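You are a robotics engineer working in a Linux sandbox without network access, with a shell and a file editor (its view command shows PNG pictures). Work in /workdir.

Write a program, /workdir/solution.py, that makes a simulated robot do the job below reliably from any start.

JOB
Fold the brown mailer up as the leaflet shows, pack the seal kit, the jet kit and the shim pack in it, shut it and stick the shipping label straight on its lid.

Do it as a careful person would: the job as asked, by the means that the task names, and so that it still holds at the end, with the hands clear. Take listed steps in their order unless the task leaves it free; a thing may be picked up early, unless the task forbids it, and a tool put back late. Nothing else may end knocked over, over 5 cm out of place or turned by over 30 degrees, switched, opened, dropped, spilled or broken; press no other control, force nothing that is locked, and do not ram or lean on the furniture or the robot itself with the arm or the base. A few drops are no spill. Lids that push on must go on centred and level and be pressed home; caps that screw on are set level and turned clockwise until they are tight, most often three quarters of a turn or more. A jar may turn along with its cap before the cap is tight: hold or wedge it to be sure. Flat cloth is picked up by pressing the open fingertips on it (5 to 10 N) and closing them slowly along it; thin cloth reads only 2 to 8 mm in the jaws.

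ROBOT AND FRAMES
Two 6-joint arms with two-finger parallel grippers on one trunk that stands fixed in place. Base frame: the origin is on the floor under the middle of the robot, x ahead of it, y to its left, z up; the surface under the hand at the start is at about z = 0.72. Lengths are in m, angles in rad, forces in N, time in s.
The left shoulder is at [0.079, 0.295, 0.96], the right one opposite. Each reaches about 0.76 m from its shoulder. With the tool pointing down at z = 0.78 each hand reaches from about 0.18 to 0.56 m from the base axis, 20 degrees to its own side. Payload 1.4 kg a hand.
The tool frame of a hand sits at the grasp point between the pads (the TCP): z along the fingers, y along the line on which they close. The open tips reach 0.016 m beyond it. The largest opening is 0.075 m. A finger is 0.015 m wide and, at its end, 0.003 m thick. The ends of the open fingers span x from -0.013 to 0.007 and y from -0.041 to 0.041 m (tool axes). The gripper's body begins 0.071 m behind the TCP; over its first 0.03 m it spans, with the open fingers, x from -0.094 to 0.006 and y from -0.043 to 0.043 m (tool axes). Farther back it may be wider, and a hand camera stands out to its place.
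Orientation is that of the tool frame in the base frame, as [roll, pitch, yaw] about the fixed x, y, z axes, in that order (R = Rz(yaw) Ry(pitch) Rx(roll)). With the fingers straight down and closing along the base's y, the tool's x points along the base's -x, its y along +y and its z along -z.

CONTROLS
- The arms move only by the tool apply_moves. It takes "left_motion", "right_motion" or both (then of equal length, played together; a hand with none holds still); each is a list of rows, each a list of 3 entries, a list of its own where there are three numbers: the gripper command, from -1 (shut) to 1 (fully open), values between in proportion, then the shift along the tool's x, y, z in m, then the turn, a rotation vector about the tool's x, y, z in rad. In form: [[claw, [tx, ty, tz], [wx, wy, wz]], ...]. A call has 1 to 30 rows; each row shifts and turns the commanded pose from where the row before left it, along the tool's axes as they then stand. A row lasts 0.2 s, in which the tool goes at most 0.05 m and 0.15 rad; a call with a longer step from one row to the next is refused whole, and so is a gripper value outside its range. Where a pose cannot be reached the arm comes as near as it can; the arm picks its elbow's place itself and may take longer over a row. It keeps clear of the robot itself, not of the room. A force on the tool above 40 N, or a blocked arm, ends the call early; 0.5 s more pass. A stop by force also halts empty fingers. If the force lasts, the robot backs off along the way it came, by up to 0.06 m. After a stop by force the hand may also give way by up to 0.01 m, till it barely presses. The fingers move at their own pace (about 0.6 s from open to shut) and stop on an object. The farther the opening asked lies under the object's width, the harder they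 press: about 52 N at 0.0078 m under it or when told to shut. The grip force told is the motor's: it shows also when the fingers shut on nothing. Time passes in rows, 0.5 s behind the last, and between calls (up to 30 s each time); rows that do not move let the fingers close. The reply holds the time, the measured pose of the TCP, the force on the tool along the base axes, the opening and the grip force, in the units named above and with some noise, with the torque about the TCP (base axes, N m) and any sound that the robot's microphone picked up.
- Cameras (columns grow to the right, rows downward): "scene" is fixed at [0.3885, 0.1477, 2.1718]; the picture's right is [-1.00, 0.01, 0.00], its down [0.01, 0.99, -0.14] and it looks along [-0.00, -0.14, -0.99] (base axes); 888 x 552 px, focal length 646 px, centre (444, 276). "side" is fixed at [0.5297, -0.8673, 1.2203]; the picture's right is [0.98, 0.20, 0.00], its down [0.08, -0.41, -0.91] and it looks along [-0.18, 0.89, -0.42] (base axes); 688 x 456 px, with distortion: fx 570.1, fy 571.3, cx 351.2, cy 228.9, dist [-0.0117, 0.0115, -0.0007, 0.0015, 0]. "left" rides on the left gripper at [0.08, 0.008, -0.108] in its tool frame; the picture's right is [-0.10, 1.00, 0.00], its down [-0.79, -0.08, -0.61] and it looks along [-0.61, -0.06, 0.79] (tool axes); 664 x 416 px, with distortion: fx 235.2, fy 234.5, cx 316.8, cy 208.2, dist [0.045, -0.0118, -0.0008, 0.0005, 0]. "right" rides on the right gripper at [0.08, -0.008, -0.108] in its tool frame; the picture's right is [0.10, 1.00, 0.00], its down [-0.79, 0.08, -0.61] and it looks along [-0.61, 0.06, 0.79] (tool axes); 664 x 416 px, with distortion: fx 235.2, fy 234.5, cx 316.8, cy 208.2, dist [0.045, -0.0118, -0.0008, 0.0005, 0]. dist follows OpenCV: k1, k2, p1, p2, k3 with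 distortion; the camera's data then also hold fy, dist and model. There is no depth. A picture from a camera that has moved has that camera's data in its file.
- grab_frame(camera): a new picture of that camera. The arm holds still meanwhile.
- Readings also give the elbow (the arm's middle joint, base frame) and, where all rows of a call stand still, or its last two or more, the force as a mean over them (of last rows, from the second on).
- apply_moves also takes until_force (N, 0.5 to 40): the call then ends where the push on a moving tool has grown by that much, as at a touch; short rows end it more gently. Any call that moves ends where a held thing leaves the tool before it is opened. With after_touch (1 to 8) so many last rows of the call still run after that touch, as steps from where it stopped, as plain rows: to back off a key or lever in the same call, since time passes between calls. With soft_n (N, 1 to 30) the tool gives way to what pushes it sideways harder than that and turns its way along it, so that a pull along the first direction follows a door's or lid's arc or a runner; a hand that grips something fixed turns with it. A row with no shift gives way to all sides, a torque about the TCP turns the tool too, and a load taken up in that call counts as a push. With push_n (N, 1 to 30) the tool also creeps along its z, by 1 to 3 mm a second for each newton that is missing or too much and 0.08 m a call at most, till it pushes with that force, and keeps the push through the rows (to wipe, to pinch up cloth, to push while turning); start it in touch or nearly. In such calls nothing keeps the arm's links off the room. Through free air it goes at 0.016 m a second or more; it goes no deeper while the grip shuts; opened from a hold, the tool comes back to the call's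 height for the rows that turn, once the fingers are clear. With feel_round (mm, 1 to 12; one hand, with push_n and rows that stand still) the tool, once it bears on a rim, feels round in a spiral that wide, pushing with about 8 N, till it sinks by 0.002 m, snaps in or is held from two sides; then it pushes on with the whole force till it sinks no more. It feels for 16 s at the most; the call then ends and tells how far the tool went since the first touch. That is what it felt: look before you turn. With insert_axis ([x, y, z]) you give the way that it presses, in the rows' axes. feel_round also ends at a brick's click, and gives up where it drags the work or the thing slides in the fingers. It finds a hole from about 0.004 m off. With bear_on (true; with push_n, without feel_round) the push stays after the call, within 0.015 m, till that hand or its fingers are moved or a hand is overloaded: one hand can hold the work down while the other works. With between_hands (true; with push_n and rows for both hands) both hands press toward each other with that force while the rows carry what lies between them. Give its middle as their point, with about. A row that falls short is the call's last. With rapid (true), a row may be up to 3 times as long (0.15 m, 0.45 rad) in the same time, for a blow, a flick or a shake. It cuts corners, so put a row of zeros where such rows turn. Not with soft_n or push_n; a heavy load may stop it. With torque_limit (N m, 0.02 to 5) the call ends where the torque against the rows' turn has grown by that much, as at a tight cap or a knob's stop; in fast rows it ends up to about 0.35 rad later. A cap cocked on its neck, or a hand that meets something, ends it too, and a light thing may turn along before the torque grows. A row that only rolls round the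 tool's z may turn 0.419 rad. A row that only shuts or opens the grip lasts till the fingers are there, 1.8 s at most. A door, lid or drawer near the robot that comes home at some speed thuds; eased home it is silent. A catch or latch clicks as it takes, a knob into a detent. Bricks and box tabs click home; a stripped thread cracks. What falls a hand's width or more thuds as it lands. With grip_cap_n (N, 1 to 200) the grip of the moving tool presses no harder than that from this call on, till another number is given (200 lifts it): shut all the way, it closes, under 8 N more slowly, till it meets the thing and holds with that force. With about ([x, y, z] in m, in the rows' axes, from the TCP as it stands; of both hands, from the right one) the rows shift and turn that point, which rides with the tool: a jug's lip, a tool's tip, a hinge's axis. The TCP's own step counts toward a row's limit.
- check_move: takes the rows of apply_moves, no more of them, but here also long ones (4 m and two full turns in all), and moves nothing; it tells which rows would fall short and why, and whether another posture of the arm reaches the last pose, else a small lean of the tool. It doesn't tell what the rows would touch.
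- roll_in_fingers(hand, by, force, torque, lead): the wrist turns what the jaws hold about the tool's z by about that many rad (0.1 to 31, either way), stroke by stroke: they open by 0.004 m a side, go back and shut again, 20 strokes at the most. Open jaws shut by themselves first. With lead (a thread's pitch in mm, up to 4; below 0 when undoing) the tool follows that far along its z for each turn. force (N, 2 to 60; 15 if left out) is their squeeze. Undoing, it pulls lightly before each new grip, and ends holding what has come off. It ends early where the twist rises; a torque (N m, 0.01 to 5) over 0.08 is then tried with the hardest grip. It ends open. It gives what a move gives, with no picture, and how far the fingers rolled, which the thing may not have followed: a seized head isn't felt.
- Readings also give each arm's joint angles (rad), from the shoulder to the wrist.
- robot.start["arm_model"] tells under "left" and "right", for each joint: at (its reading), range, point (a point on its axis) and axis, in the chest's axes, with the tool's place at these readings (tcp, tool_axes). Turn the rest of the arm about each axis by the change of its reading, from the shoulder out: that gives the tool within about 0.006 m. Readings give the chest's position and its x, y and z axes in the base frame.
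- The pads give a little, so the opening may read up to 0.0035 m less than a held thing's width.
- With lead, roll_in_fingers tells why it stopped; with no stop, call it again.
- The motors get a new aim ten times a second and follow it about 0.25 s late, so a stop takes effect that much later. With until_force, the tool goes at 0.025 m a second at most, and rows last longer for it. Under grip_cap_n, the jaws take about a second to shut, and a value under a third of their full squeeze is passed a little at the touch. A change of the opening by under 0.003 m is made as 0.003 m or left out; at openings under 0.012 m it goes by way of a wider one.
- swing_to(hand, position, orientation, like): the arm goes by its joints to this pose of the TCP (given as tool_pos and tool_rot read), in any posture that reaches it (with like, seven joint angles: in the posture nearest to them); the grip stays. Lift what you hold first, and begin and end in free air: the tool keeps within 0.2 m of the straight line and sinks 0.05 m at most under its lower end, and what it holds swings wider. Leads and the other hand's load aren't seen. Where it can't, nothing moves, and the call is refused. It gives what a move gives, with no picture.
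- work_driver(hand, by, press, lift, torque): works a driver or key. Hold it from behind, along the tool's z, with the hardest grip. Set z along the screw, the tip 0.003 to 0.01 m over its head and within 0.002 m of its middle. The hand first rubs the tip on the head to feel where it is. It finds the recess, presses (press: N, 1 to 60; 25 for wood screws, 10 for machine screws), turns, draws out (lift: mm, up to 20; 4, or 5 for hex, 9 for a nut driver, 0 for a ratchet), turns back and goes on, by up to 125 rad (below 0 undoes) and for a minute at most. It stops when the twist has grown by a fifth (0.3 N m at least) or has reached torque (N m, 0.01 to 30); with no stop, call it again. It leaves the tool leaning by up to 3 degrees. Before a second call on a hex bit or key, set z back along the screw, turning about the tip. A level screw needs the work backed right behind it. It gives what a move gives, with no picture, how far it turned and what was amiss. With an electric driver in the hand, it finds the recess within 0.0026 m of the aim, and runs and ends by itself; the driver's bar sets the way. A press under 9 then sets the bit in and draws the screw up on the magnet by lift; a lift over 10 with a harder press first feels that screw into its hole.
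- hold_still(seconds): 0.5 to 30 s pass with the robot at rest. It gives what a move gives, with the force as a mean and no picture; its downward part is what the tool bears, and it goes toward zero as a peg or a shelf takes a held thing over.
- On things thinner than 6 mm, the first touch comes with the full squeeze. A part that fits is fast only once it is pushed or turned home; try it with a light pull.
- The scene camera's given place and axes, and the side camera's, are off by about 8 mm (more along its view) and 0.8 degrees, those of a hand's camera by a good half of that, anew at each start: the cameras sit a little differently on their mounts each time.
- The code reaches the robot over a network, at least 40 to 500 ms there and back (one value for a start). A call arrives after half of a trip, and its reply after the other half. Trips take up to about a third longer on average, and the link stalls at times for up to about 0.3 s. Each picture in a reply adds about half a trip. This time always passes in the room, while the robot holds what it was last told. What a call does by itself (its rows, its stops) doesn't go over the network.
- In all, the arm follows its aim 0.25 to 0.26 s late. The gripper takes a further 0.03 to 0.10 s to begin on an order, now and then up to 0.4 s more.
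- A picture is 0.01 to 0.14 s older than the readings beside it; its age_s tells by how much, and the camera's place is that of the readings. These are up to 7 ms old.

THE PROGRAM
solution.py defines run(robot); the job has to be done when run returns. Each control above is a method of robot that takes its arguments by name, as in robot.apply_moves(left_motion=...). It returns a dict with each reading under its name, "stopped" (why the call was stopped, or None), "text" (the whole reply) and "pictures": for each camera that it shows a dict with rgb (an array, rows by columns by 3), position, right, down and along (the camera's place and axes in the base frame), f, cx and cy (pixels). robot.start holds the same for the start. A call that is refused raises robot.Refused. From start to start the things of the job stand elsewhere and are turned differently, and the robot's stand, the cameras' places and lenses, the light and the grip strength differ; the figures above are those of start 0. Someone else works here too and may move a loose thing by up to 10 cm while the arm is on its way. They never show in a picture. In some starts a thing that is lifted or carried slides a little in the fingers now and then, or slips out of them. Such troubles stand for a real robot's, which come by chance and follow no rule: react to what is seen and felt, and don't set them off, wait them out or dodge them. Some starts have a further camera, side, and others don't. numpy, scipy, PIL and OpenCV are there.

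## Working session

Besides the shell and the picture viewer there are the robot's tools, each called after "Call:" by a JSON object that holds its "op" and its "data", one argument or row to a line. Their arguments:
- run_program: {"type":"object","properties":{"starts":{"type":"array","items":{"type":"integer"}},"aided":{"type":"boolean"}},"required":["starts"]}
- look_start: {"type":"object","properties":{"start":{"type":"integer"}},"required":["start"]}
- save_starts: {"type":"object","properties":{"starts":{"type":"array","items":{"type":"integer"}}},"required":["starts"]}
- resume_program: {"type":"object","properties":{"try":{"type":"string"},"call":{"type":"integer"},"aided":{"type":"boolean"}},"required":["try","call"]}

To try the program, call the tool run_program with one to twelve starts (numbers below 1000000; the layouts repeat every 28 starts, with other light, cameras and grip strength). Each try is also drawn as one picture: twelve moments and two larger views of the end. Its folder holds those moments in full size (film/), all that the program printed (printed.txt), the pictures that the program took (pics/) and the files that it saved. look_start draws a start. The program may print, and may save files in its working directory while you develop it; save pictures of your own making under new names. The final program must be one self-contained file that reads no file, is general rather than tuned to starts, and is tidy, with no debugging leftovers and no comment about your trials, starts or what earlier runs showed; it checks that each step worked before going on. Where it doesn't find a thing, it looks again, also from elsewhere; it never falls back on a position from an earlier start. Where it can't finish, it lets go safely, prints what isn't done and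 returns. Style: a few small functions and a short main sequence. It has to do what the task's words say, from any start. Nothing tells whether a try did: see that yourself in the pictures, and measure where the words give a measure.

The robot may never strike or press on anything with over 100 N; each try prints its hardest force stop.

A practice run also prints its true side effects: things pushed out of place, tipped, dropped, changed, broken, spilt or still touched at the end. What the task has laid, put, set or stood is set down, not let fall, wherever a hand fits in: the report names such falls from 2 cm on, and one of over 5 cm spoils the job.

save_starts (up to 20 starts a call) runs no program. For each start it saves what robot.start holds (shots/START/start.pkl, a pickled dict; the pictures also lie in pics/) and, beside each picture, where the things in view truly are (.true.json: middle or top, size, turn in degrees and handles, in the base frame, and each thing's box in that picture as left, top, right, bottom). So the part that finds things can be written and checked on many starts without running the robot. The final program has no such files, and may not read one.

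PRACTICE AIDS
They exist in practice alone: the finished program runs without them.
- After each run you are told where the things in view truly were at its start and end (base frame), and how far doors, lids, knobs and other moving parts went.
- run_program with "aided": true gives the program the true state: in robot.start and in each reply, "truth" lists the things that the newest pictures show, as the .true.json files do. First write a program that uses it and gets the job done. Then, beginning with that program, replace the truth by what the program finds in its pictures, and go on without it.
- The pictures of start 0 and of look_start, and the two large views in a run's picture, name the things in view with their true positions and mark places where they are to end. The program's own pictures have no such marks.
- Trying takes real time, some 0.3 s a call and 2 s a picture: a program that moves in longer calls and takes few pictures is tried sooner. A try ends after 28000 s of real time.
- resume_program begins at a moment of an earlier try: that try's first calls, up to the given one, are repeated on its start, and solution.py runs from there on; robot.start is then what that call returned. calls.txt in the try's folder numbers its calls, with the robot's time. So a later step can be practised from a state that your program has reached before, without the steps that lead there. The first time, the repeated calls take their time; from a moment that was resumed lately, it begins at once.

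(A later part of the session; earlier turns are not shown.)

```bash
cd /workdir; cat src/f_prepare.py; cat dev/harness.py; cat dev/build
```

```text
# ---------------------------------------------------------------- making ready

def calibrate(bot):
    """Find the blank, and from pictures of it learn where the cameras and the fingertips truly are."""
    views = []
    for u, v, z, R in [(.25, 0, .17, lambda s: along(s, 20)), (.15, 0, .11, lambda s: across(s, 0, 35)),
                       (.18, .12, .12, lambda s: across(s, 0, 20)), (.14, .12, .2, lambda s: along(s, 35, 0, 45)),
                       (.14, .05, .22, lambda s: along(s, 40, 30))]:
        centre = (np.clip(bot.state['x'], .33, .38), np.clip(bot.state['y'], -.08, .02), SQUARE)
        bot.go({s: [at((s * u, v, z), R(s)), at((s * u, v, z), R(s), rows=2)] for s in HAND}, dict.fromkeys(HAND, centre))
        if not views:
            views.append(bot.view())
            pose, _ = search(views[0], views[0].card, outlines({}), (.4, -.05, 0), .3, np.arange(-180, 180, 3), .005, border=3)
            bot.state.update(zip(POSE_SPREAD, pose))
        views += [bot.view(s) for s in HAND]
    state, spread = bot.state, {**POSE_SPREAD, **spread_of('scene', [.01] * 3 + [.8] * 3)}
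    for name in HAND.values():
        mount = mount_shift([view for view in views if view.name == name])
        state.update(spread_of(name, [0] * 7 + [-1, .9, 0, 0, 0, *mount]))
        spread.update(spread_of(name, [.004, .004, .002, .4, .4, .4, .6, .4, .5, 2, 2, 4]))
    bot.state, agreeing = fit(views, state, spread, (30, 30, 20, 12, 8, 5, 3, 3))
    for arm in bot.arms.values():
        fix = corrections(bot.state, arm.name)
        arm.shift, arm.offset = fix[:3], np.radians(fix[6:12])
    bot.table = table_outline([view.aim(bot.state) for view in views[:1]])
    return min(agreeing) > 25


def survey(bot, *names):
    """Find these things from above, with the arms out of the way; what is hidden is sought with the arms elsewhere."""
    missing = list(names)
    for x, u in (.26, .11), (.22, .48), (.33, .25):
        bot.travel({s: at((x, -s * u, .25), rz(SQUARE) @ across(s, 10, 10), .05) for s in HAND})
        view = bot.view()
        for name in list(missing):
            if name == 'label':
                pose = find_label(view, (.5, -.38, 0), .25)
            elif name == 'board':
                pose = board_under_kits(view) if bot.board_home is None else find_board(view, bot.things[name], .2)
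            else:
                pose = find_kit(view, name, (.45, .2, 0), .4)
            if pose is not None:
                bot.things[name] = pose
                missing.remove(name)
        if not missing:
            return view
    raise GiveUp(f'the {missing[0]} is not to be seen')


def size_up(bot):
    if not (calibrate(bot) or calibrate(bot)):
        raise GiveUp('the blank is not to be seen')
    bot.table = cv2.convexHull(np.vstack([bot.table, table_outline([survey(bot, 'label', 'board')])]))
    bot.line = np.clip(feeder_side(bot.things['label']) + .31, -.04, .09)


def near(pose, target, distance, angle):
    return np.linalg.norm(pose[:2] - target[:2]) < distance and abs(wrap(pose[2] - target[2])) < angle


def path(pose, target, n=6):
    return np.linspace(pose, [*target[:2], pose[2] + wrap(target[2] - pose[2])], n)


def rail_grip(pose, end, sign, z=.017, gap=0, **options):
    """The left hand at the board's rail, towards that end of it, leaning as far as its reach asks."""
    tip = place((end * .04, RAIL, z), pose) - TABLE * Z
    ray, direction = tip[:2] - shoulder(-1), pose[2] + 90 - sign * 90
    lean = np.interp(np.linalg.norm(ray), [.4, .56], [6, 35])
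    ahead = ray @ [cos(direction), sin(direction)] / np.linalg.norm(ray)
    return at(tip, heading(direction, lean * np.clip(3 * ahead, -.5, 1)), gap, **options)


def slide_board(bot, target):
    """Take the board by its rail and slide it there."""
    def ways(end, sign):
        poses = path(bot.things['board'], target)
        over, down = (rail_grip(poses[0], end, sign, z, .036, pace=pace) for z, pace in ((.11, .035), (.017, .015)))
        return [[over, replace(over, rows=2)], [down, replace(down, rows=3), replace(down, gap=0, rows=5)],
                [rail_grip(pose, end, sign, pace=.015) for pose in [*poses, poses[-1], poses[-1]]],
                [rail_grip(poses[-1], end, sign, z, .036, rows=3) for z in (.017, .12)]]

    def radius(end):
        return np.linalg.norm(rail_grip(bot.things['board'], end, 1).tip[:2] - shoulder(-1))

    outward = 1 if cos(path(bot.things['board'], target, 3)[1, 2] + 10) > 0 else -1
    options = [(end, sign) for sign in (outward, -outward) for end in sorted((1, -1), key=radius)]
    bot.move(-1, bot.rise(-1))
    option = next((option for option in options if bot.can(-1, sum(ways(*option), []), WORLD)), None)
    if option is None:
        raise GiveUp('the board is out of reach')
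    bot.move(-1, ways(*option)[0], WORLD)
    seen = find_board(bot.view(-1), bot.things['board'], .03)
    if seen is None or not near(seen, bot.things['board'], .015, 6):
        raise Upset('the board is not where it was')
    bot.things['board'] = seen
    _, grip, slide, leave = ways(*option)
    bot.move(-1, grip, WORLD, cap=30)
    if not .006 < bot.width(-1) < .018:
        raise Upset('missed the rail')
    if bot.board_home is None:
        bot.board_home = seen
    bot.things['board'] = target
    bot.move(-1, slide, WORLD)
    bot.move(-1, leave, WORLD, cap=200)


def bring_board(bot, target, distance, angle):
    for tries_left in range(4, -1, -1):
        if near(bot.things['board'], target, distance, angle):
            return
        if not tries_left:
            raise GiveUp('the board does not move')
        try:
            slide_board(bot, target)
        except Upset:
            bot.back_off()
        survey(bot, 'board')


def park_board(bot):
    bring_board(bot, parking(bot.things['board'], bot.line, bot.table), .018, 8)
    bot.look()


def put_board_back(bot):
    if bot.board_home is not None:
        x, y = rim_of(BOARD[0], bot.board_home)
        room = (y + np.maximum(x - .49, 0) * 5).min() - .135
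        if room < bot.state['y']:
            bring_mailer(bot, bot.state['x'], room - .005)
        survey(bot, 'board')
        bring_board(bot, bot.board_home, .02, 10)


def drag(bot, target):
    """Press two closed grippers on the blank, or on the shut box, and slide it there."""
    def stance(s, pose, z=0., **options):
        tip = place(points[s] + z * Z, pose) - TABLE * Z
        out, front = np.interp(s * tip[1], [-.05, .15], [10, 25]), np.interp(tip[0], [.3, .52], [0, 28])
        return at(tip, rz(SQUARE) @ across(s, out, front), 0, **options)

    poses = path(bot.pose, target, 4)
    x, y, yaw = bot.pose
    if bot.state['lid'] > 45:
        points = {s: (s * .085, 0, LID_TOP) for s in HAND}
    elif bot.state['back wall'] > 5:
        points = {s: (s * .145, 0, .003) for s in HAND}
    else:
        points = {s: rz(-yaw) @ (max(.04, .31 - x), -s * .11 - y / 4, .003) for s in HAND}
    ways = {s: bot.rise(s, .12, WORLD) + [stance(s, poses[0], .09), stance(s, poses[0], .012), stance(s, poses[0], pace=.01),
                                          stance(s, poses[0], force=-10 * Z)] for s in HAND}
    bot.go(ways, dict.fromkeys(HAND, WORLD))
    bot.state.update(zip(POSE_SPREAD, poses[-1]))
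    pulls, poses = dict.fromkeys(HAND, 0), [*poses[1:], poses[-1]]
    for _ in range(4):
        lags = {s: rz(target[2]) @ (points[s] - bot.felt(s)) * [1, 1, 0] for s in HAND}
        lags = {s: lag * (np.linalg.norm(lag) > .004) for s, lag in lags.items()}
        if not np.any(list(lags.values())):
            break
        pulls = {s: .8 * pulls[s] + 4 * lag / (np.linalg.norm(lag) + .006) for s, lag in lags.items()}
        bot.go({s: [stance(s, pose, force=pulls[s] - 10 * Z, rows=3, pace=.015) for pose in poses] for s in HAND},
               dict.fromkeys(HAND, WORLD))
        poses = poses[-1:]


def bring_mailer(bot, x, y=None):
    target = np.array([x, bot.line if y is None else y, SQUARE])
    bot.until(lambda: near(bot.pose, target, .012, 3.5), lambda: drag(bot, target), [], 'the mailer does not move', 7)


def table_front(bot):
    return next(x for x in np.arange(.05, .4, .004) if cv2.pointPolygonTest(bot.table, (x, bot.line), False) > 0)




# ================================================================ development harness
import pickle, traceback, time, copy, glob, os, sys
T0 = time.time()
OPT = dict(resume=None, first=None, last=99, then=None, snap=())
LOG = None
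SHORT = {'front wall': 'F', 'back wall': 'B', 'lid': 'LID', 'tuck': 'TK'}
def ab(n): return SHORT.get(n, ''.join(w[0] for w in n.split()))
def log(*a):
    LOG.write(' '.join(map(str, a)) + '\n'); LOG.flush()
def mm(x, k=1000): return ','.join(f'{a * k:.0f}' for a in x)
def where():
    fs = [f for f in traceback.extract_stack() if f.filename.endswith('solution.py') and f.lineno < NLINES and f.name not in ('go', 'play', 'travel', 'move', 'run', 'until', '<lambda>', '<listcomp>', '<genexpr>', 'view', 'stand_back')]
    return '/'.join(f.name for f in fs[-2:]) + f':{fs[-1].lineno}' if fs else '-'
class Spy:
    def __init__(s, robot):
        s.r = robot; s.n = 0; s.start = robot.start; s.Refused = robot.Refused; s.T = {}; s.shown = {}; s.npic = 0; s.t = 0; s.last = 0, 0; s.take(robot.start)
    def take(s, r):
        s.t = r.get('time_s', s.t)
        for t in r.get('truth', []):
            n = t['name'].replace('brown mailer ', '').replace('lid wing', 'wing').replace('lid tuck', 'tuck').replace('tuck flap', 'tuck')
            s.T[n] = dict(t, n=s.n)
    def __getattr__(s, k):
        def f(**a):
            s.n += 1
            try: r = getattr(s.r, k)(**a)
            except s.Refused as e:
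                log(s.n, 'REFUSED', k, e); raise
            s.take(r)
            if k == 'grab_frame':
                s.npic += 1
                p = r['pictures'][a['camera']]; p['seq'] = s.npic
            if k == 'check_move' and 'short' in r['text']: log(s.n, 'check', where(), r['text'][:150].replace('\n', ' '))
            if k == 'apply_moves':
                s.last = s.n, r['time_s']
                extra = ' '.join(l for l in r['text'].split('\n') if l and not l.startswith(('left_', 'right_', 'time_s', 'chest', 'left joints', 'right joints', 'truth', 'stops so far', 'stopped in')))[:200]
                if extra or r['stopped']: log(s.n, '!!', where(), (r['stopped'] or '')[:90], extra)
            return r
        return f
    def changes(s, bot):
        o = []
        for n, t in s.T.items():
            if n == 'brown mailer':
                d = rz(-bot.state['yaw']) @ (np.array(t['centre']) - [*bot.pose[:2], TABLE])
                o.insert(0, f"M{mm(d)}/{wrap(t['yaw'] - bot.state['yaw']):.0f}" + (f"/T{t['tilt']}" if t['tilt'] else ''))
            elif 'now' in t and abs(t['now'] - s.shown.get(n, 0)) > 1.4:
                o.append(f"{ab(n)}={t['now']:.0f}"); s.shown[n] = t['now']
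        return ' '.join(o)
_go, _track, _View, _look, _survey = Bot.go, track, View.__init__, Bot.look, survey
def go(bot, ways, poses=(), **options):
    try: _go(bot, ways, poses, **options)
    except Upset as e:
        log(bot.robot.n, 'UPSET', where(), str(e)[:40], bot.robot.changes(bot)); raise
    o = []; origin, axes = frame(bot.pose)
    for s in ways:
        a = bot.arms[s]; p = a.tip(a.read(bot.reply))[0]
        o.append(f"{a.name[0].upper()} {mm(axes.T @ (p - origin))} e{mm(axes.T @ (p - a.tip(a.q)[0]))} F{mm(axes.T @ bot.reply[a.name + '_force'], 1)} w{bot.width(s) * 1000:.0f}" + (' r' + mm(axes.T @ turn_vector(a.tip(a.read(bot.reply))[1] @ a.tip(a.q)[1].T), 57.3) if OPT.get('rot') else ''))
    wh = where()
    if any(k in wh for k in OPT['snap']):
        for c in OPT.get('cams', ['side']):
            try: bot.robot.grab_frame(camera=c); o.append(f'pic{bot.robot.npic}')
            except Exception: pass
    log(bot.robot.n, f'{bot.robot.t:.0f}s', wh, *o, bot.robot.changes(bot))
Bot.go = go
def view_init(v, picture, name, arm=None, q=None):
    _View(v, picture, name, arm, q); v.meta = ({k: x for k, x in picture.items() if k != 'rgb'}, name, q)
View.__init__ = view_init
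LOOKS = []
def track(views, state, choices, span):
    t = time.process_time(); new = _track(views, state, choices, span); spy = BOT.robot
    LOOKS.append(dict(views=[v.meta for v in views], state=dict(state), choices=choices, span=span, new=new, truth=copy.deepcopy(spy.T), n=spy.n, where=where()))
    pickle.dump(LOOKS, open('looks.pkl', 'wb'))
    if new is None: log('   LOOK failed'); return new
    o = [f"{ab(k)} {state[k]:.0f}>{new[k]:.0f}" + (f"({spy.T[k]['now']:.0f}{'?' * (spy.T[k]['n'] < spy.n - 3)})" if k in spy.T else '') for k in dict.fromkeys(k for c in choices for k in c[0])]
    t_ = spy.T.get('brown mailer'); e = ''
    if t_: e = f"err {mm(pose_of(new)[:2] - t_['centre'][:2])}/{wrap(new['yaw'] - t_['yaw']):.1f}"
    log(f"   LOOK#{len(LOOKS) - 1} pic{spy.npic} {mm(pose_of(new)[:2])}/{new['yaw']:.1f} moved {mm((pose_of(new) - pose_of(state))[:2])}/{new['yaw'] - state['yaw']:.1f} {e}", *o, f'cpu {time.process_time() - t:.1f}')
    return new
def look(bot, *a, **k):
    _look(bot, *a, **k); checkpoint(bot, 'c'); log('   ck', bot.robot.last[0])
Bot.look = look
TRUE = {'board': 'parts order board', 'label': 'shipping label'}
def survey(bot, *names):
    v = _survey(bot, *names); o = []
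    for n in names:
        p, t = bot.things[n], bot.robot.T.get(TRUE.get(n, n))
        o.append(f"{n} {mm(p[:2])}/{p[2]:.0f}" + (f" err {mm(p[:2] - t['centre'][:2])}/{wrap(p[2] - t['yaw'], 90):.0f} z{t['centre'][2] - TABLE:.3f} T{t['tilt']}" if t else ''))
    log(f'   SURVEY pic{bot.robot.npic}', *o); return v
for _n in ('find_board', 'find_kit', 'find_label'):
    def _f(*a, _g=globals()[_n], _n=_n, **k):
        r = _g(*a, **k)
        if a[0].arm or _n == 'find_label': log('   ', _n, a[0].name, f'pic{BOT.robot.npic}', None if r is None else f'{mm(r[:2])}/{r[2]:.0f}')
        return r
    globals()[_n] = _f
_Upset = Upset.__init__
def upset_init(e, *a):
    _Upset(e, *a)
    if LOG and 'reach' not in str(a) and 'row' not in str(a): log('   raise', *a, where())
Upset.__init__ = upset_init
STEP = [0]
def checkpoint(bot, name):
    d = {k: v for k, v in vars(bot).items() if k not in ('robot', 'arms', 'reply', 'last')}
    pickle.dump((d, {s: vars(a) for s, a in bot.arms.items()}, {k: v for k, v in bot.reply.items() if k != 'pictures'}, bot.robot.last[0], STEP[0], bot.robot.T), open(f'ck_{name}_{bot.robot.last[1]}.pkl', 'wb'))
def run(robot):
    global LOG, BOT
    LOG = open('log.txt', 'w'); spy = Spy(robot); first = 0
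    if OPT['resume']:
        cks = [pickle.load(open(f, 'rb')) for f in sorted(glob.glob(f"/workdir/runs/*/ck_*_{robot.start['time_s']}.pkl"))]
        d, arms, reply, spy.n, first, spy.T = [c for c in cks if np.allclose(c[2]['left_joint angles'], robot.start['left_joint angles'], atol=.003)][-1]
        spy.last = spy.n, robot.start['time_s']
        bot = Bot.__new__(Bot); vars(bot).update(d, robot=spy, reply=reply, arms={s: Arm.__new__(Arm) for s in arms})
        for s in arms: vars(bot.arms[s]).update(arms[s])
        vars(bot).setdefault('last', {}); vars(bot).setdefault('busy', 1)
    else:
        bot = Bot(spy)
    BOT = bot; first = first if OPT['first'] is None else OPT['first']
    try:
        if OPT['then']: OPT['then'](bot)
        for i, (name, step) in list(enumerate(STEPS))[first:OPT['last'] + 1]:
            STEP[0] = i; log(f'==== {i} {name} call {spy.last[0]} sim {spy.t:.0f} real {time.time() - T0:.0f}')
            if i: checkpoint(bot, f's{i}')
            step(bot)
            if i == 0: log('   CAL', *[f"{n} {np.round(corrections(bot.state, n) * ([1000] * 3 + [1] * 9 + [1000] * 3), 1).tolist()}" for n in ('scene', 'right', 'left')], f'line {bot.line:.3f} front {table_front(bot):.3f}')
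        STEP[0] += 1; checkpoint(bot, f's{STEP[0]}'); log(f'==== END call {spy.n} sim {spy.t:.0f} real {time.time() - T0:.0f}')
        print('done', spy.n, round(spy.t))
    except (GiveUp, Upset, robot.Refused) as e:
        log('==== FAILED', STEP[0], repr(e)); print('FAILED step', STEP[0], str(e)[:100], spy.n, round(spy.t))
        if not OPT.get('stay'): bot.back_off()
    except Exception:
        log(traceback.format_exc()); print(traceback.format_exc()[-400:])
    log('TRUTH', *[f"{ab(n)}={t['now']:.0f}" for n, t in spy.T.items() if 'now' in t])
#!/bin/bash
# usage: dev/build [harness options, python]   -> solution.py
cd /workdir
cat src/*.py > tmp/clean.py
if [ -n "$1" ]; then cat tmp/clean.py dev/harness.py > solution.py; echo "NLINES = $(wc -l < tmp/clean.py)" >> solution.py; echo "$1" >> solution.py; else cp tmp/clean.py solution.py; fi
python -c "import runpy; runpy.run_path('solution.py')"
```

```bash
cd /workdir; grep -n "def " dev/steps.py | head -60; sed -n '/def shut/,/^def label/p' dev/steps.py | head -70; ls runs/080_start24 runs/080_start24/film
```

```text
1:def across(s,out=0,front=0,yaw=0):
4:def along(s,out=0,front=0,yaw=0):
7:def hold(b,s,u=.088,v=.07,w=OPEN,lean=27,N=20,z=.10):
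10:def lift(b,s,hinge,out,r,Rf,top=38,press=19,cap=12,z0=.10,say='',push=.012):
22:def flatten(b,s,hinge,out,r,Rf,N,lean=10,hold=2):
31:def inner(b,s):
33:def ear_lift(b,s):
35:def ear_flat(b,s):
37:def front_lift(b,s,u=.04):
40:def front_fold(b,s,u=.03,r=.049,t=15):
41:    def G(a,w=0,da=0,dv=0,r=r,**k):
52:    def K(a,l,N,w=.032,**k): return at(on('front wall',{'front wall':a},s*u,-.0615-r,-.00135),rx(41-l)@G(131)['R'],w,-V,F=-N*Z+V*min(N,10)*.4*sin(a),**k)
57:def ear_grip(s,a,f,w=0,N=0,P=0,**k):
60:def take_ear(b,s,a,f,du=0):
64:def turn_wall(b,s,a0,a1,f):
66:def leave_ear(b,s):
68:def away(b,s,z=.13): b.mv(s,rise(b,s,z)+[at((s*.2,.02,z),across(s,15,15),.06)],say='away')
69:def pinch(name,fold,u,v,toward,back,w=0,z=0,**k):
72:def rise(b,s,z=.14,w=None):
75:def press(b,s,u,v,R,w,N=18,z=.12):
77:def drag(b,x,y,yaw=-90,N=5,u=.15,v=-.01):
85:def front_ear(b,s,fw=87,top=165,r=.038):
92:def side_point(s,al,ph,r,v=0):
96:def roll(b,s,H):
99:    def C(al,ph,l,w,r=.038,n=3,t=0,**k):
107:def click(b,s,H):
118:def need(b,n,lo,hi=999):
123:def tab(b,s,t=''):
130:def walls(b):
137:def tuck_grip(s,ta=0,w=0,r=.046,L=0,t=40,u=.03,**k):
139:def hold_tuck(b,s):
142:def wing(b,s,r=.046,z=.142):
152:def close(b,r=.046):
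153:    def K(L,ta,l,w=.03,k=1,**o):
165:def pack(b,name,u):
180:def lab(b):
184:def label(b,u=.02,top=.0725):
runs/080_start24:
calls.txt
ck_c_545.8.pkl
ck_c_591.2.pkl
ck_c_611.8.pkl
ck_c_657.7.pkl
ck_c_695.5.pkl
ck_c_732.9.pkl
ck_c_758.0.pkl
ck_c_783.4.pkl
ck_c_799.7.pkl
ck_c_811.1.pkl
ck_c_820.0.pkl
ck_c_831.5.pkl
ck_c_840.2.pkl
ck_c_851.6.pkl
ck_c_860.5.pkl
ck_c_871.8.pkl
ck_s10_532.5.pkl
ck_s11_591.2.pkl
ck_s12_611.8.pkl
ck_s13_732.9.pkl
ck_s14_783.4.pkl
film
film.png
log.txt
looks.pkl
pics
printed.txt
solution.py

runs/080_start24/film:
00_0s.png
01_60s.png
02_111s.png
03_191s.png
04_308s.png
05_485s.png
06_621s.png
07_688s.png
08_729s.png
09_800s.png
10_840s.png
11_881s.png
```

```bash
cd /workdir; sed -n '137,164p' dev/steps.py; dev/lg 080_start24 14 | head -40 | cut -c1-200
```

```text
def tuck_grip(s,ta=0,w=0,r=.046,L=0,t=40,u=.03,**k):
    return pinch('tuck flap',{**BOX,'lid':L,'tuck flap':ta},s*u,.2515+r,-V*cos(t)-s*U*sin(t),V*sin(t)-s*U*cos(t),w,**k)
def hold_tuck(b,s):
    b.track(); b.mv(s,rise(b,s,.16)+[at((s*.16,0,.26),tuck_grip(s)["R"],.045),tuck_grip(s,0,.045,.085,u=.06),tuck_grip(s,0,.045,rows=4),tuck_grip(s,rows=4),tuck_grip(s,F=-8*Z)],say='tuck',grip_cap_n=200)
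    if 'watch' not in b.r and b.r[HAND[s]+'_grip_width']<.001: raise RuntimeError('missed')
def wing(b,s,r=.046,z=.142):
    R=along(s,57); n=HAND[s]+' lid wing'
    A=lambda u,v,w=.052,z=z,**k:at((s*u,v,z),R,w,-V,**k)
    C=lambda a:A(.0915+r*cos(a)+.003*sin(a),.0615-r*sin(a)+.005*cos(a),F=-3*(V*cos(a)+s*U*sin(a)),step=.012)
    b.mv(s,[A(.18,.0,z=.19),A(.18,.078,z=.175),A(.14,.078)],say='behind')
    b.mv(s,[C(a) for a in(0,20,40,60,75,90)],say='sweep',fold={n:90})
    b.mv(s,[A(.055,.0155,F=-3*s*U,step=.012),A(.055,.0155,F=-3*s*U)],say='in',fold={n:128})
    W=np.linspace(.052,.012,9); S=lambda w,**k:A(.055,np.interp(w,[.012,.04,.052],[.063,.063,.0675])-w,w,**k)
    b.mv(s,[S(w) for w in W[1:]]+[S(W[-1],rows=6)],say='squeeze',fold={n:164},grip_cap_n=200)
    b.mv(s,[S(w) for w in W[-2::-2]]+[A(.055,.0155),A(.10,.0155,step=.015),A(.17,.0155)],say='off',fold={n:90})
def close(b,r=.046):
    def K(L,ta,l,w=.03,k=1,**o):
        N=.23/r*k; T=(.24-N*(.119*cos(ta)+r))/(.119*sin(ta)); a=L+ta
        return at(on('tuck flap',{**BOX,'lid':L,'tuck flap':ta},.0,.2515+r,-.00135),along(1,20,l),w,V,F=N*(-V*cos(a)-Z*sin(a))+T*(Z*cos(a)-V*sin(a)),**o)
    P=lambda L,N=0,h=0,**o:at(on('lid',{**BOX,'lid':L},-.025,.1326+.034,-.00135)+h*Z,along(-1,45,-8),0,F=-N*(Z+.3*V*cos(L)),**o)
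    b.mv(1,[tuck_grip(1,a,F=-4*Z) for a in np.linspace(0,75,6)],say='turn',fold={'tuck flap':75})
    b.mv(1,[K(2,80,72,.016,rows=2),K(5,92,58),K(15,95,48)],say='open',fold={'tuck flap':95,'lid':15})
    b.go(right=[K(30,92,45,k=.8,step=.012),K(45,88,45,k=.65,step=.012),K(45,88,45,k=.65)],left=[dict(P(45,h=.1),p=P(45)['p']+[-.12,.02,.08],rows=3)],say='down',fold={'tuck flap':88,'lid':45})
    b.mv(-1,[P(45,h=.04),P(45,h=.008,step=.015),P(48,4,step=.006)],say='land')
    b.go(right=[K(47,100,45,step=.008),K(49,114,45,step=.008),K(49,114,45)],left=[P(48,4),P(49,6)],say='tuck in',fold={'tuck flap':114,'lid':49})
    b.go(right=[K(58,113,45,rows=3),K(68,110,45,rows=3)],left=[P(58,8,rows=3),P(68,9,rows=3)],say='enter',fold={'tuck flap':110,'lid':68})
    b.go(right=[b.here(1,(0,-.015,.01),rows=2),b.here(1,(.02,-.03,.08),rows=3)],left=[P(75,12,rows=2),P(90,16,rows=3),P(90,16,rows=3)],say='shut',fold={'tuck flap':90,'lid':90})
    b.mv(-1,[P(90,0,rows=2),P(90,0,.08)],say='off')
==== 14 shut the lid call 354 sim 783 real 1342
358 790s take_tuck:1359 R 15,48,235 e3,0,0 F3,-3,7 w2 r-0,-0,-0 M-0,13,1/-0 LID=3
359 794s act:1415 R 13,9,201 e1,1,2 F0,0,5 w2 r-1,1,0 M-3,15,1/-0 TK=75
360 796s act:1416 R 15,-20,158 e3,1,-4 F-4,2,3 w31 r-1,-1,-0 M-3,15,1/-0 LID=14 TK=101
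361 798s act:1420 R 21,-69,109 e9,-2,-8 F1,-0,2 w30 r-2,-2,-0 M-3,15,1/-0 LID=-1 TK=53
   LOOK#8 pic45 417,10/-89.1 moved 3,4/-0.1 err -12,0/-0.1 LID 45>2(-1) TK 55>51(53)
   raise the tuck flap slipped off the finger act:1425
   LOOK#9 pic48 418,9/-89.2 moved 0,-1/-0.1 err -11,-1/-0.2 LID 2>2(-1?) TK 55>53(53?)
373 816s act:1419 R 15,-12,171 e4,-4,-5 F3,-3,3 w31 r-2,-1,0 M-1,12,1/0 LID=9 TK=95
374 819s act:1420 R 22,-69,109 e10,-3,-8 F-0,0,1 w30 r-2,-2,-0 M-1,12,1/0 LID=-1 TK=55
   LOOK#10 pic50 417,10/-89.1 moved -1,1/0.0 err -13,0/-0.1 LID 45>2(-1) TK 53>53(55)
   raise the tuck flap slipped off the finger act:1425
   LOOK#11 pic53 418,9/-89.2 moved 1,-1/-0.0 err -12,-1/-0.2 LID 2>2(-1?) TK 55>53(55?)
386 836s act:1419 R 15,-14,167 e3,-6,-8 F0,0,4 w31 r-2,-1,1 M-8,19,1/3 LID=9 TK=96
387 839s act:1420 R 21,-69,108 e9,-3,-9 F0,-0,2 w30 r-2,-2,-0 M-8,19,1/3 LID=-1 TK=55
   LOOK#12 pic55 425,16/-86.2 moved 7,7/3.0 err -12,-1/-0.2 LID 45>2(-1) TK 53>53(55)
   raise the tuck flap slipped off the finger act:1425
   LOOK#13 pic58 425,16/-86.3 moved 0,-0/-0.1 err -12,-1/-0.3 LID 2>2(-1?) TK 55>53(55?)
399 856s act:1419 R 15,-16,166 e3,-8,-10 F-1,-0,4 w31 r-2,-1,1 M-9,21,1/3 LID=10 TK=97
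400 859s act:1420 R 22,-70,107 e10,-4,-10 F-0,1,0 w30 r-2,-2,-0 M-9,21,1/3 LID=-1 TK=55
   LOOK#14 pic60 432,25/-83.4 moved 8,10/2.9 err -13,-1/-0.4 LID 45>2(-1) TK 53>52(55)
   raise the tuck flap slipped off the finger act:1425
   LOOK#15 pic63 433,25/-83.3 moved 0,-1/0.1 err -12,-1/-0.3 LID 2>2(-1?) TK 55>52(55?)
==== FAILED 14 GiveUp('the lid does not stay shut')
TRUTH riw=97 rwt=82 row=90 rbe=90 rw=82 rfe=90 liw=104 lwt=75 lfe=90 low=90 lbe=90 lw=78 B=91 LID=-1 F=90 TK=55
```

```bash
cd /workdir; dev/lg 080_start24 13 13 | head -40 | cut -c1-170; grep -n "off \|squeeze" runs/069_start24/printed.txt | head -12 | cut -c1-220
```

```text
==== 13 fold the wings call 332 sim 733 real 1193
336 740s take_tuck:1359 L -17,63,239 e-5,2,4 F-3,-7,7 w2 r1,-0,0 M-1,12,1/0
337 742s act:1386 R 141,105,146 e1,1,4 F0,-5,1 w53 r0,0,0 M-1,12,1/0
338 745s act:1387 R 93,41,143 e-2,-0,1 F2,3,-1 w53 r-0,1,1 M-1,11,1/0 rw=94 B=90
339 746s act:1388 R 48,35,146 e-7,-7,5 F0,-2,1 w53 r-1,2,1 M-1,11,2/0 rw=128
340 750s act:1389 R 51,50,146 e-4,1,4 F-2,-2,-0 w34 r1,1,1 M3,14,1/3 rw=148
341 753s act:1390 R 172,33,142 e2,-1,-0 F-1,-4,-0 w75 r-0,-0,0 M3,14,1/3 rw=82
342 756s leave_tuck:1366 L -204,3,237 e-4,3,-3 F0,4,2 w50 r0,0,0 M2,13,1/2
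   LOOK#6 pic40 416,7/-89.3 moved 0,-2/2.0 err -12,-0/-0.3 rw 84>95(82) LID 0>2(-1?)
347 765s take_tuck:1359 R 16,57,237 e4,1,2 F2,-5,8 w2 r-0,-0,-0 M-0,12,1/0
348 767s act:1386 L -143,105,144 e-3,1,2 F-1,3,1 w53 r0,-0,-0 M-0,12,1/0
349 770s act:1387 L -92,41,144 e2,-0,2 F-2,3,-0 w53 r0,-1,-1 M-0,12,1/0 lw=90
350 772s act:1388 L -50,37,147 e5,-4,5 F-3,-5,0 w53 r-1,-2,-1 M-0,12,1/0 lw=129
351 775s act:1389 L -54,46,144 e1,-4,2 F-0,-3,1 w27 r-0,-1,-1 M-0,11,1/0 lw=150 LID=2
352 778s act:1390 L -173,35,140 e-3,1,-2 F3,-7,0 w75 r-0,0,-0 M-0,11,1/0 lw=78
353 781s leave_tuck:1366 R 202,2,238 e2,2,-2 F-1,3,2 w50 r-0,-0,0 M-0,11,1/0
   LOOK#7 pic43 414,7/-89.0 moved -2,0/0.4 err -13,-0/0.0 lw 84>78(78) LID 2>5(1?)
==== 14 shut the lid call 354 sim 783 real 1342
5:squeeze r 50,51,143 e -5,-6,1 F -2,-4,0 w34 M4,3,2/5/0 rlw=150 LID=-2
6:off r 170,42,146 e -0,1,4 F -1,-2,0 w52 M57,-2,13/-2/6 rlw=87 tf=0 riw=102 LID=1
12:squeeze l -48,54,147 e 7,-3,5 F 2,-4,0 w34 M-6,0,2/-4/0 llw=150 LID=-2
13:off l -168,41,139 e 2,-0,-3 F 0,6,-1 w52 M-3,-5,2/-1/0 tf=0 llw=84
23:off l -25,27,151 e -0,-0,-3 F 1,1,-3 w0 M-9,7,1/1/0
```

```bash
cd /workdir; cat dev/sm; dev/sm 079_start23 | cut -c1-210 | head -40; nproc
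```

```text
#!/bin/bash
# summary of a run's log: dev/sm RUN_START [first step]
sed -n "/==== ${2:-0} /,\$p" /workdir/runs/$1*/log.txt | grep -E "====|LOOK|SURVEY|!!|UPSET|raise|find_|check|REFUSED|Error|TRUTH" | grep -v "None | stops" | sed 's/ cpu.*//' | cut -c1-${3:-170}
==== 0 find the things call 0 sim 0 real 0
    find_label scene pic12 408,-497/20
   SURVEY pic12 label 408,-497/20 err 1,5/0 z0.075 T0 board 447,232/130 err -2,3/0 z0.014 T0
==== 1 slide the board out of the way call 17 sim 22 real 31
    find_board left pic13 447,232/130
   SURVEY pic14 board 456,343/172 err -3,3/0 z0.014 T0
   LOOK#0 pic17 308,-118/-121.6 moved -0,1/-0.2 err -0,4/0.4
==== 2 lay the blank square call 28 sim 43 real 58
   LOOK#1 pic20 311,-68/-108.7 moved -24,-28/-18.7 err -1,4/0.3
   LOOK#2 pic23 322,-45/-98.8 moved -13,-5/-8.8 err -0,4/0.2
   LOOK#3 pic26 323,-41/-95.5 moved -12,-1/-5.5 err -0,4/0.5
   LOOK#4 pic29 328,-41/-93.1 moved -7,-1/-3.1 err -1,4/-0.1
==== 3 crease the inner walls call 63 sim 109 real 167
   LOOK#5 pic32 328,-27/-93.3 moved -1,14/-0.2 err -1,4/0.7 riw 11>13(14)
   LOOK#6 pic35 328,-19/-93.6 moved 0,8/-0.3 err -1,4/0.4 riw 24>26(27)
   LOOK#7 pic38 328,-36/-92.1 moved 0,-17/1.5 err -1,5/-0.1 liw 11>15(15)
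   LOOK#8 pic41 328,-48/-91.8 moved -0,-12/0.3 err -1,3/0.2 liw 26>24(24)
==== 4 fold the back ears call 103 sim 194 real 288
   LOOK#9 pic44 326,-35/-91.1 moved -1,13/0.7 err -2,3/-0.1 rbe 12>21(23)
   LOOK#10 pic47 327,-34/-91.0 moved 1,1/0.1 err -1,4/0.0 rbe 92>93(92)
   LOOK#11 pic50 324,-57/-93.0 moved -3,-23/-2.1 err -1,4/-0.0 lbe 12>15(17)
   LOOK#12 pic53 324,-57/-93.1 moved -0,-0/-0.1 err -1,4/-0.1 lbe 92>93(92)
==== 5 crease the back wall call 141 sim 268 real 405
   LOOK#13 pic56 401,-45/-89.1 moved 1,-5/0.9 err -1,5/-0.1 B 39>38(41?) rbe 93>92(92) lbe 93>90(89)
==== 6 fold the front wall call 154 sim 299 real 461
   LOOK#14 pic59 410,-44/-88.7 moved 9,1/0.5 err -1,5/0.3 F 11>14(14?) rfe 0>0(0) lfe 0>1(0)
   LOOK#15 pic62 453,-38/-89.1 moved 44,6/-0.4 err -1,5/-0.1 F 25>26(26?) rfe 0>1(0) lfe 1>1(0)
   LOOK#16 pic64 346,-37/-89.4 moved 8,3/-0.3 err -1,5/-0.4
   LOOK#17 pic67 347,-37/-89.0 moved 1,-0/0.4 err -1,5/-0.0 F 92>97(96?) rfe -40>-44(-45) lfe -40>-43(-45)
==== 7 fold the front ears call 194 sim 386 real 606
   raise missed the ear fold_front_ear/act:1137
   LOOK#18 pic70 347,-29/-89.8 moved -0,8/-0.8 err -1,4/0.2 rfe -44>-15(-15) F 97>97(96?)
   LOOK#19 pic73 348,-29/-89.6 moved 1,-0/0.2 err -0,4/0.4 rfe 91>80(90) F 97>87(87?)
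   LOOK#20 pic76 346,-29/-89.0 moved -2,0/0.6 err -0,4/0.0 lfe 91>75(91) F 87>87(86?)
==== 8 square the blank again call 223 sim 474 real 733
   LOOK#21 pic79 395,-39/-89.7 moved 0,1/0.3 err 0,6/0.3
==== 9 roll the left side call 232 sim 492 real 758
   LOOK#22 pic81 397,-38/-90.4 moved 2,2/-0.7 err -0,5/0.6 B 83>83(83)
   LOOK#23 pic84 393,-34/-90.3 moved -4,4/0.1 err -1,4/0.7 low 90>50(51) lwt 85>39(38) liw 95>62(70) B 90>39(86?)
   LOOK#24 pic86 396,-34/-91.3 moved 3,0/-1.0 err -1,4/-0.3 B 83>86(87)
2
```

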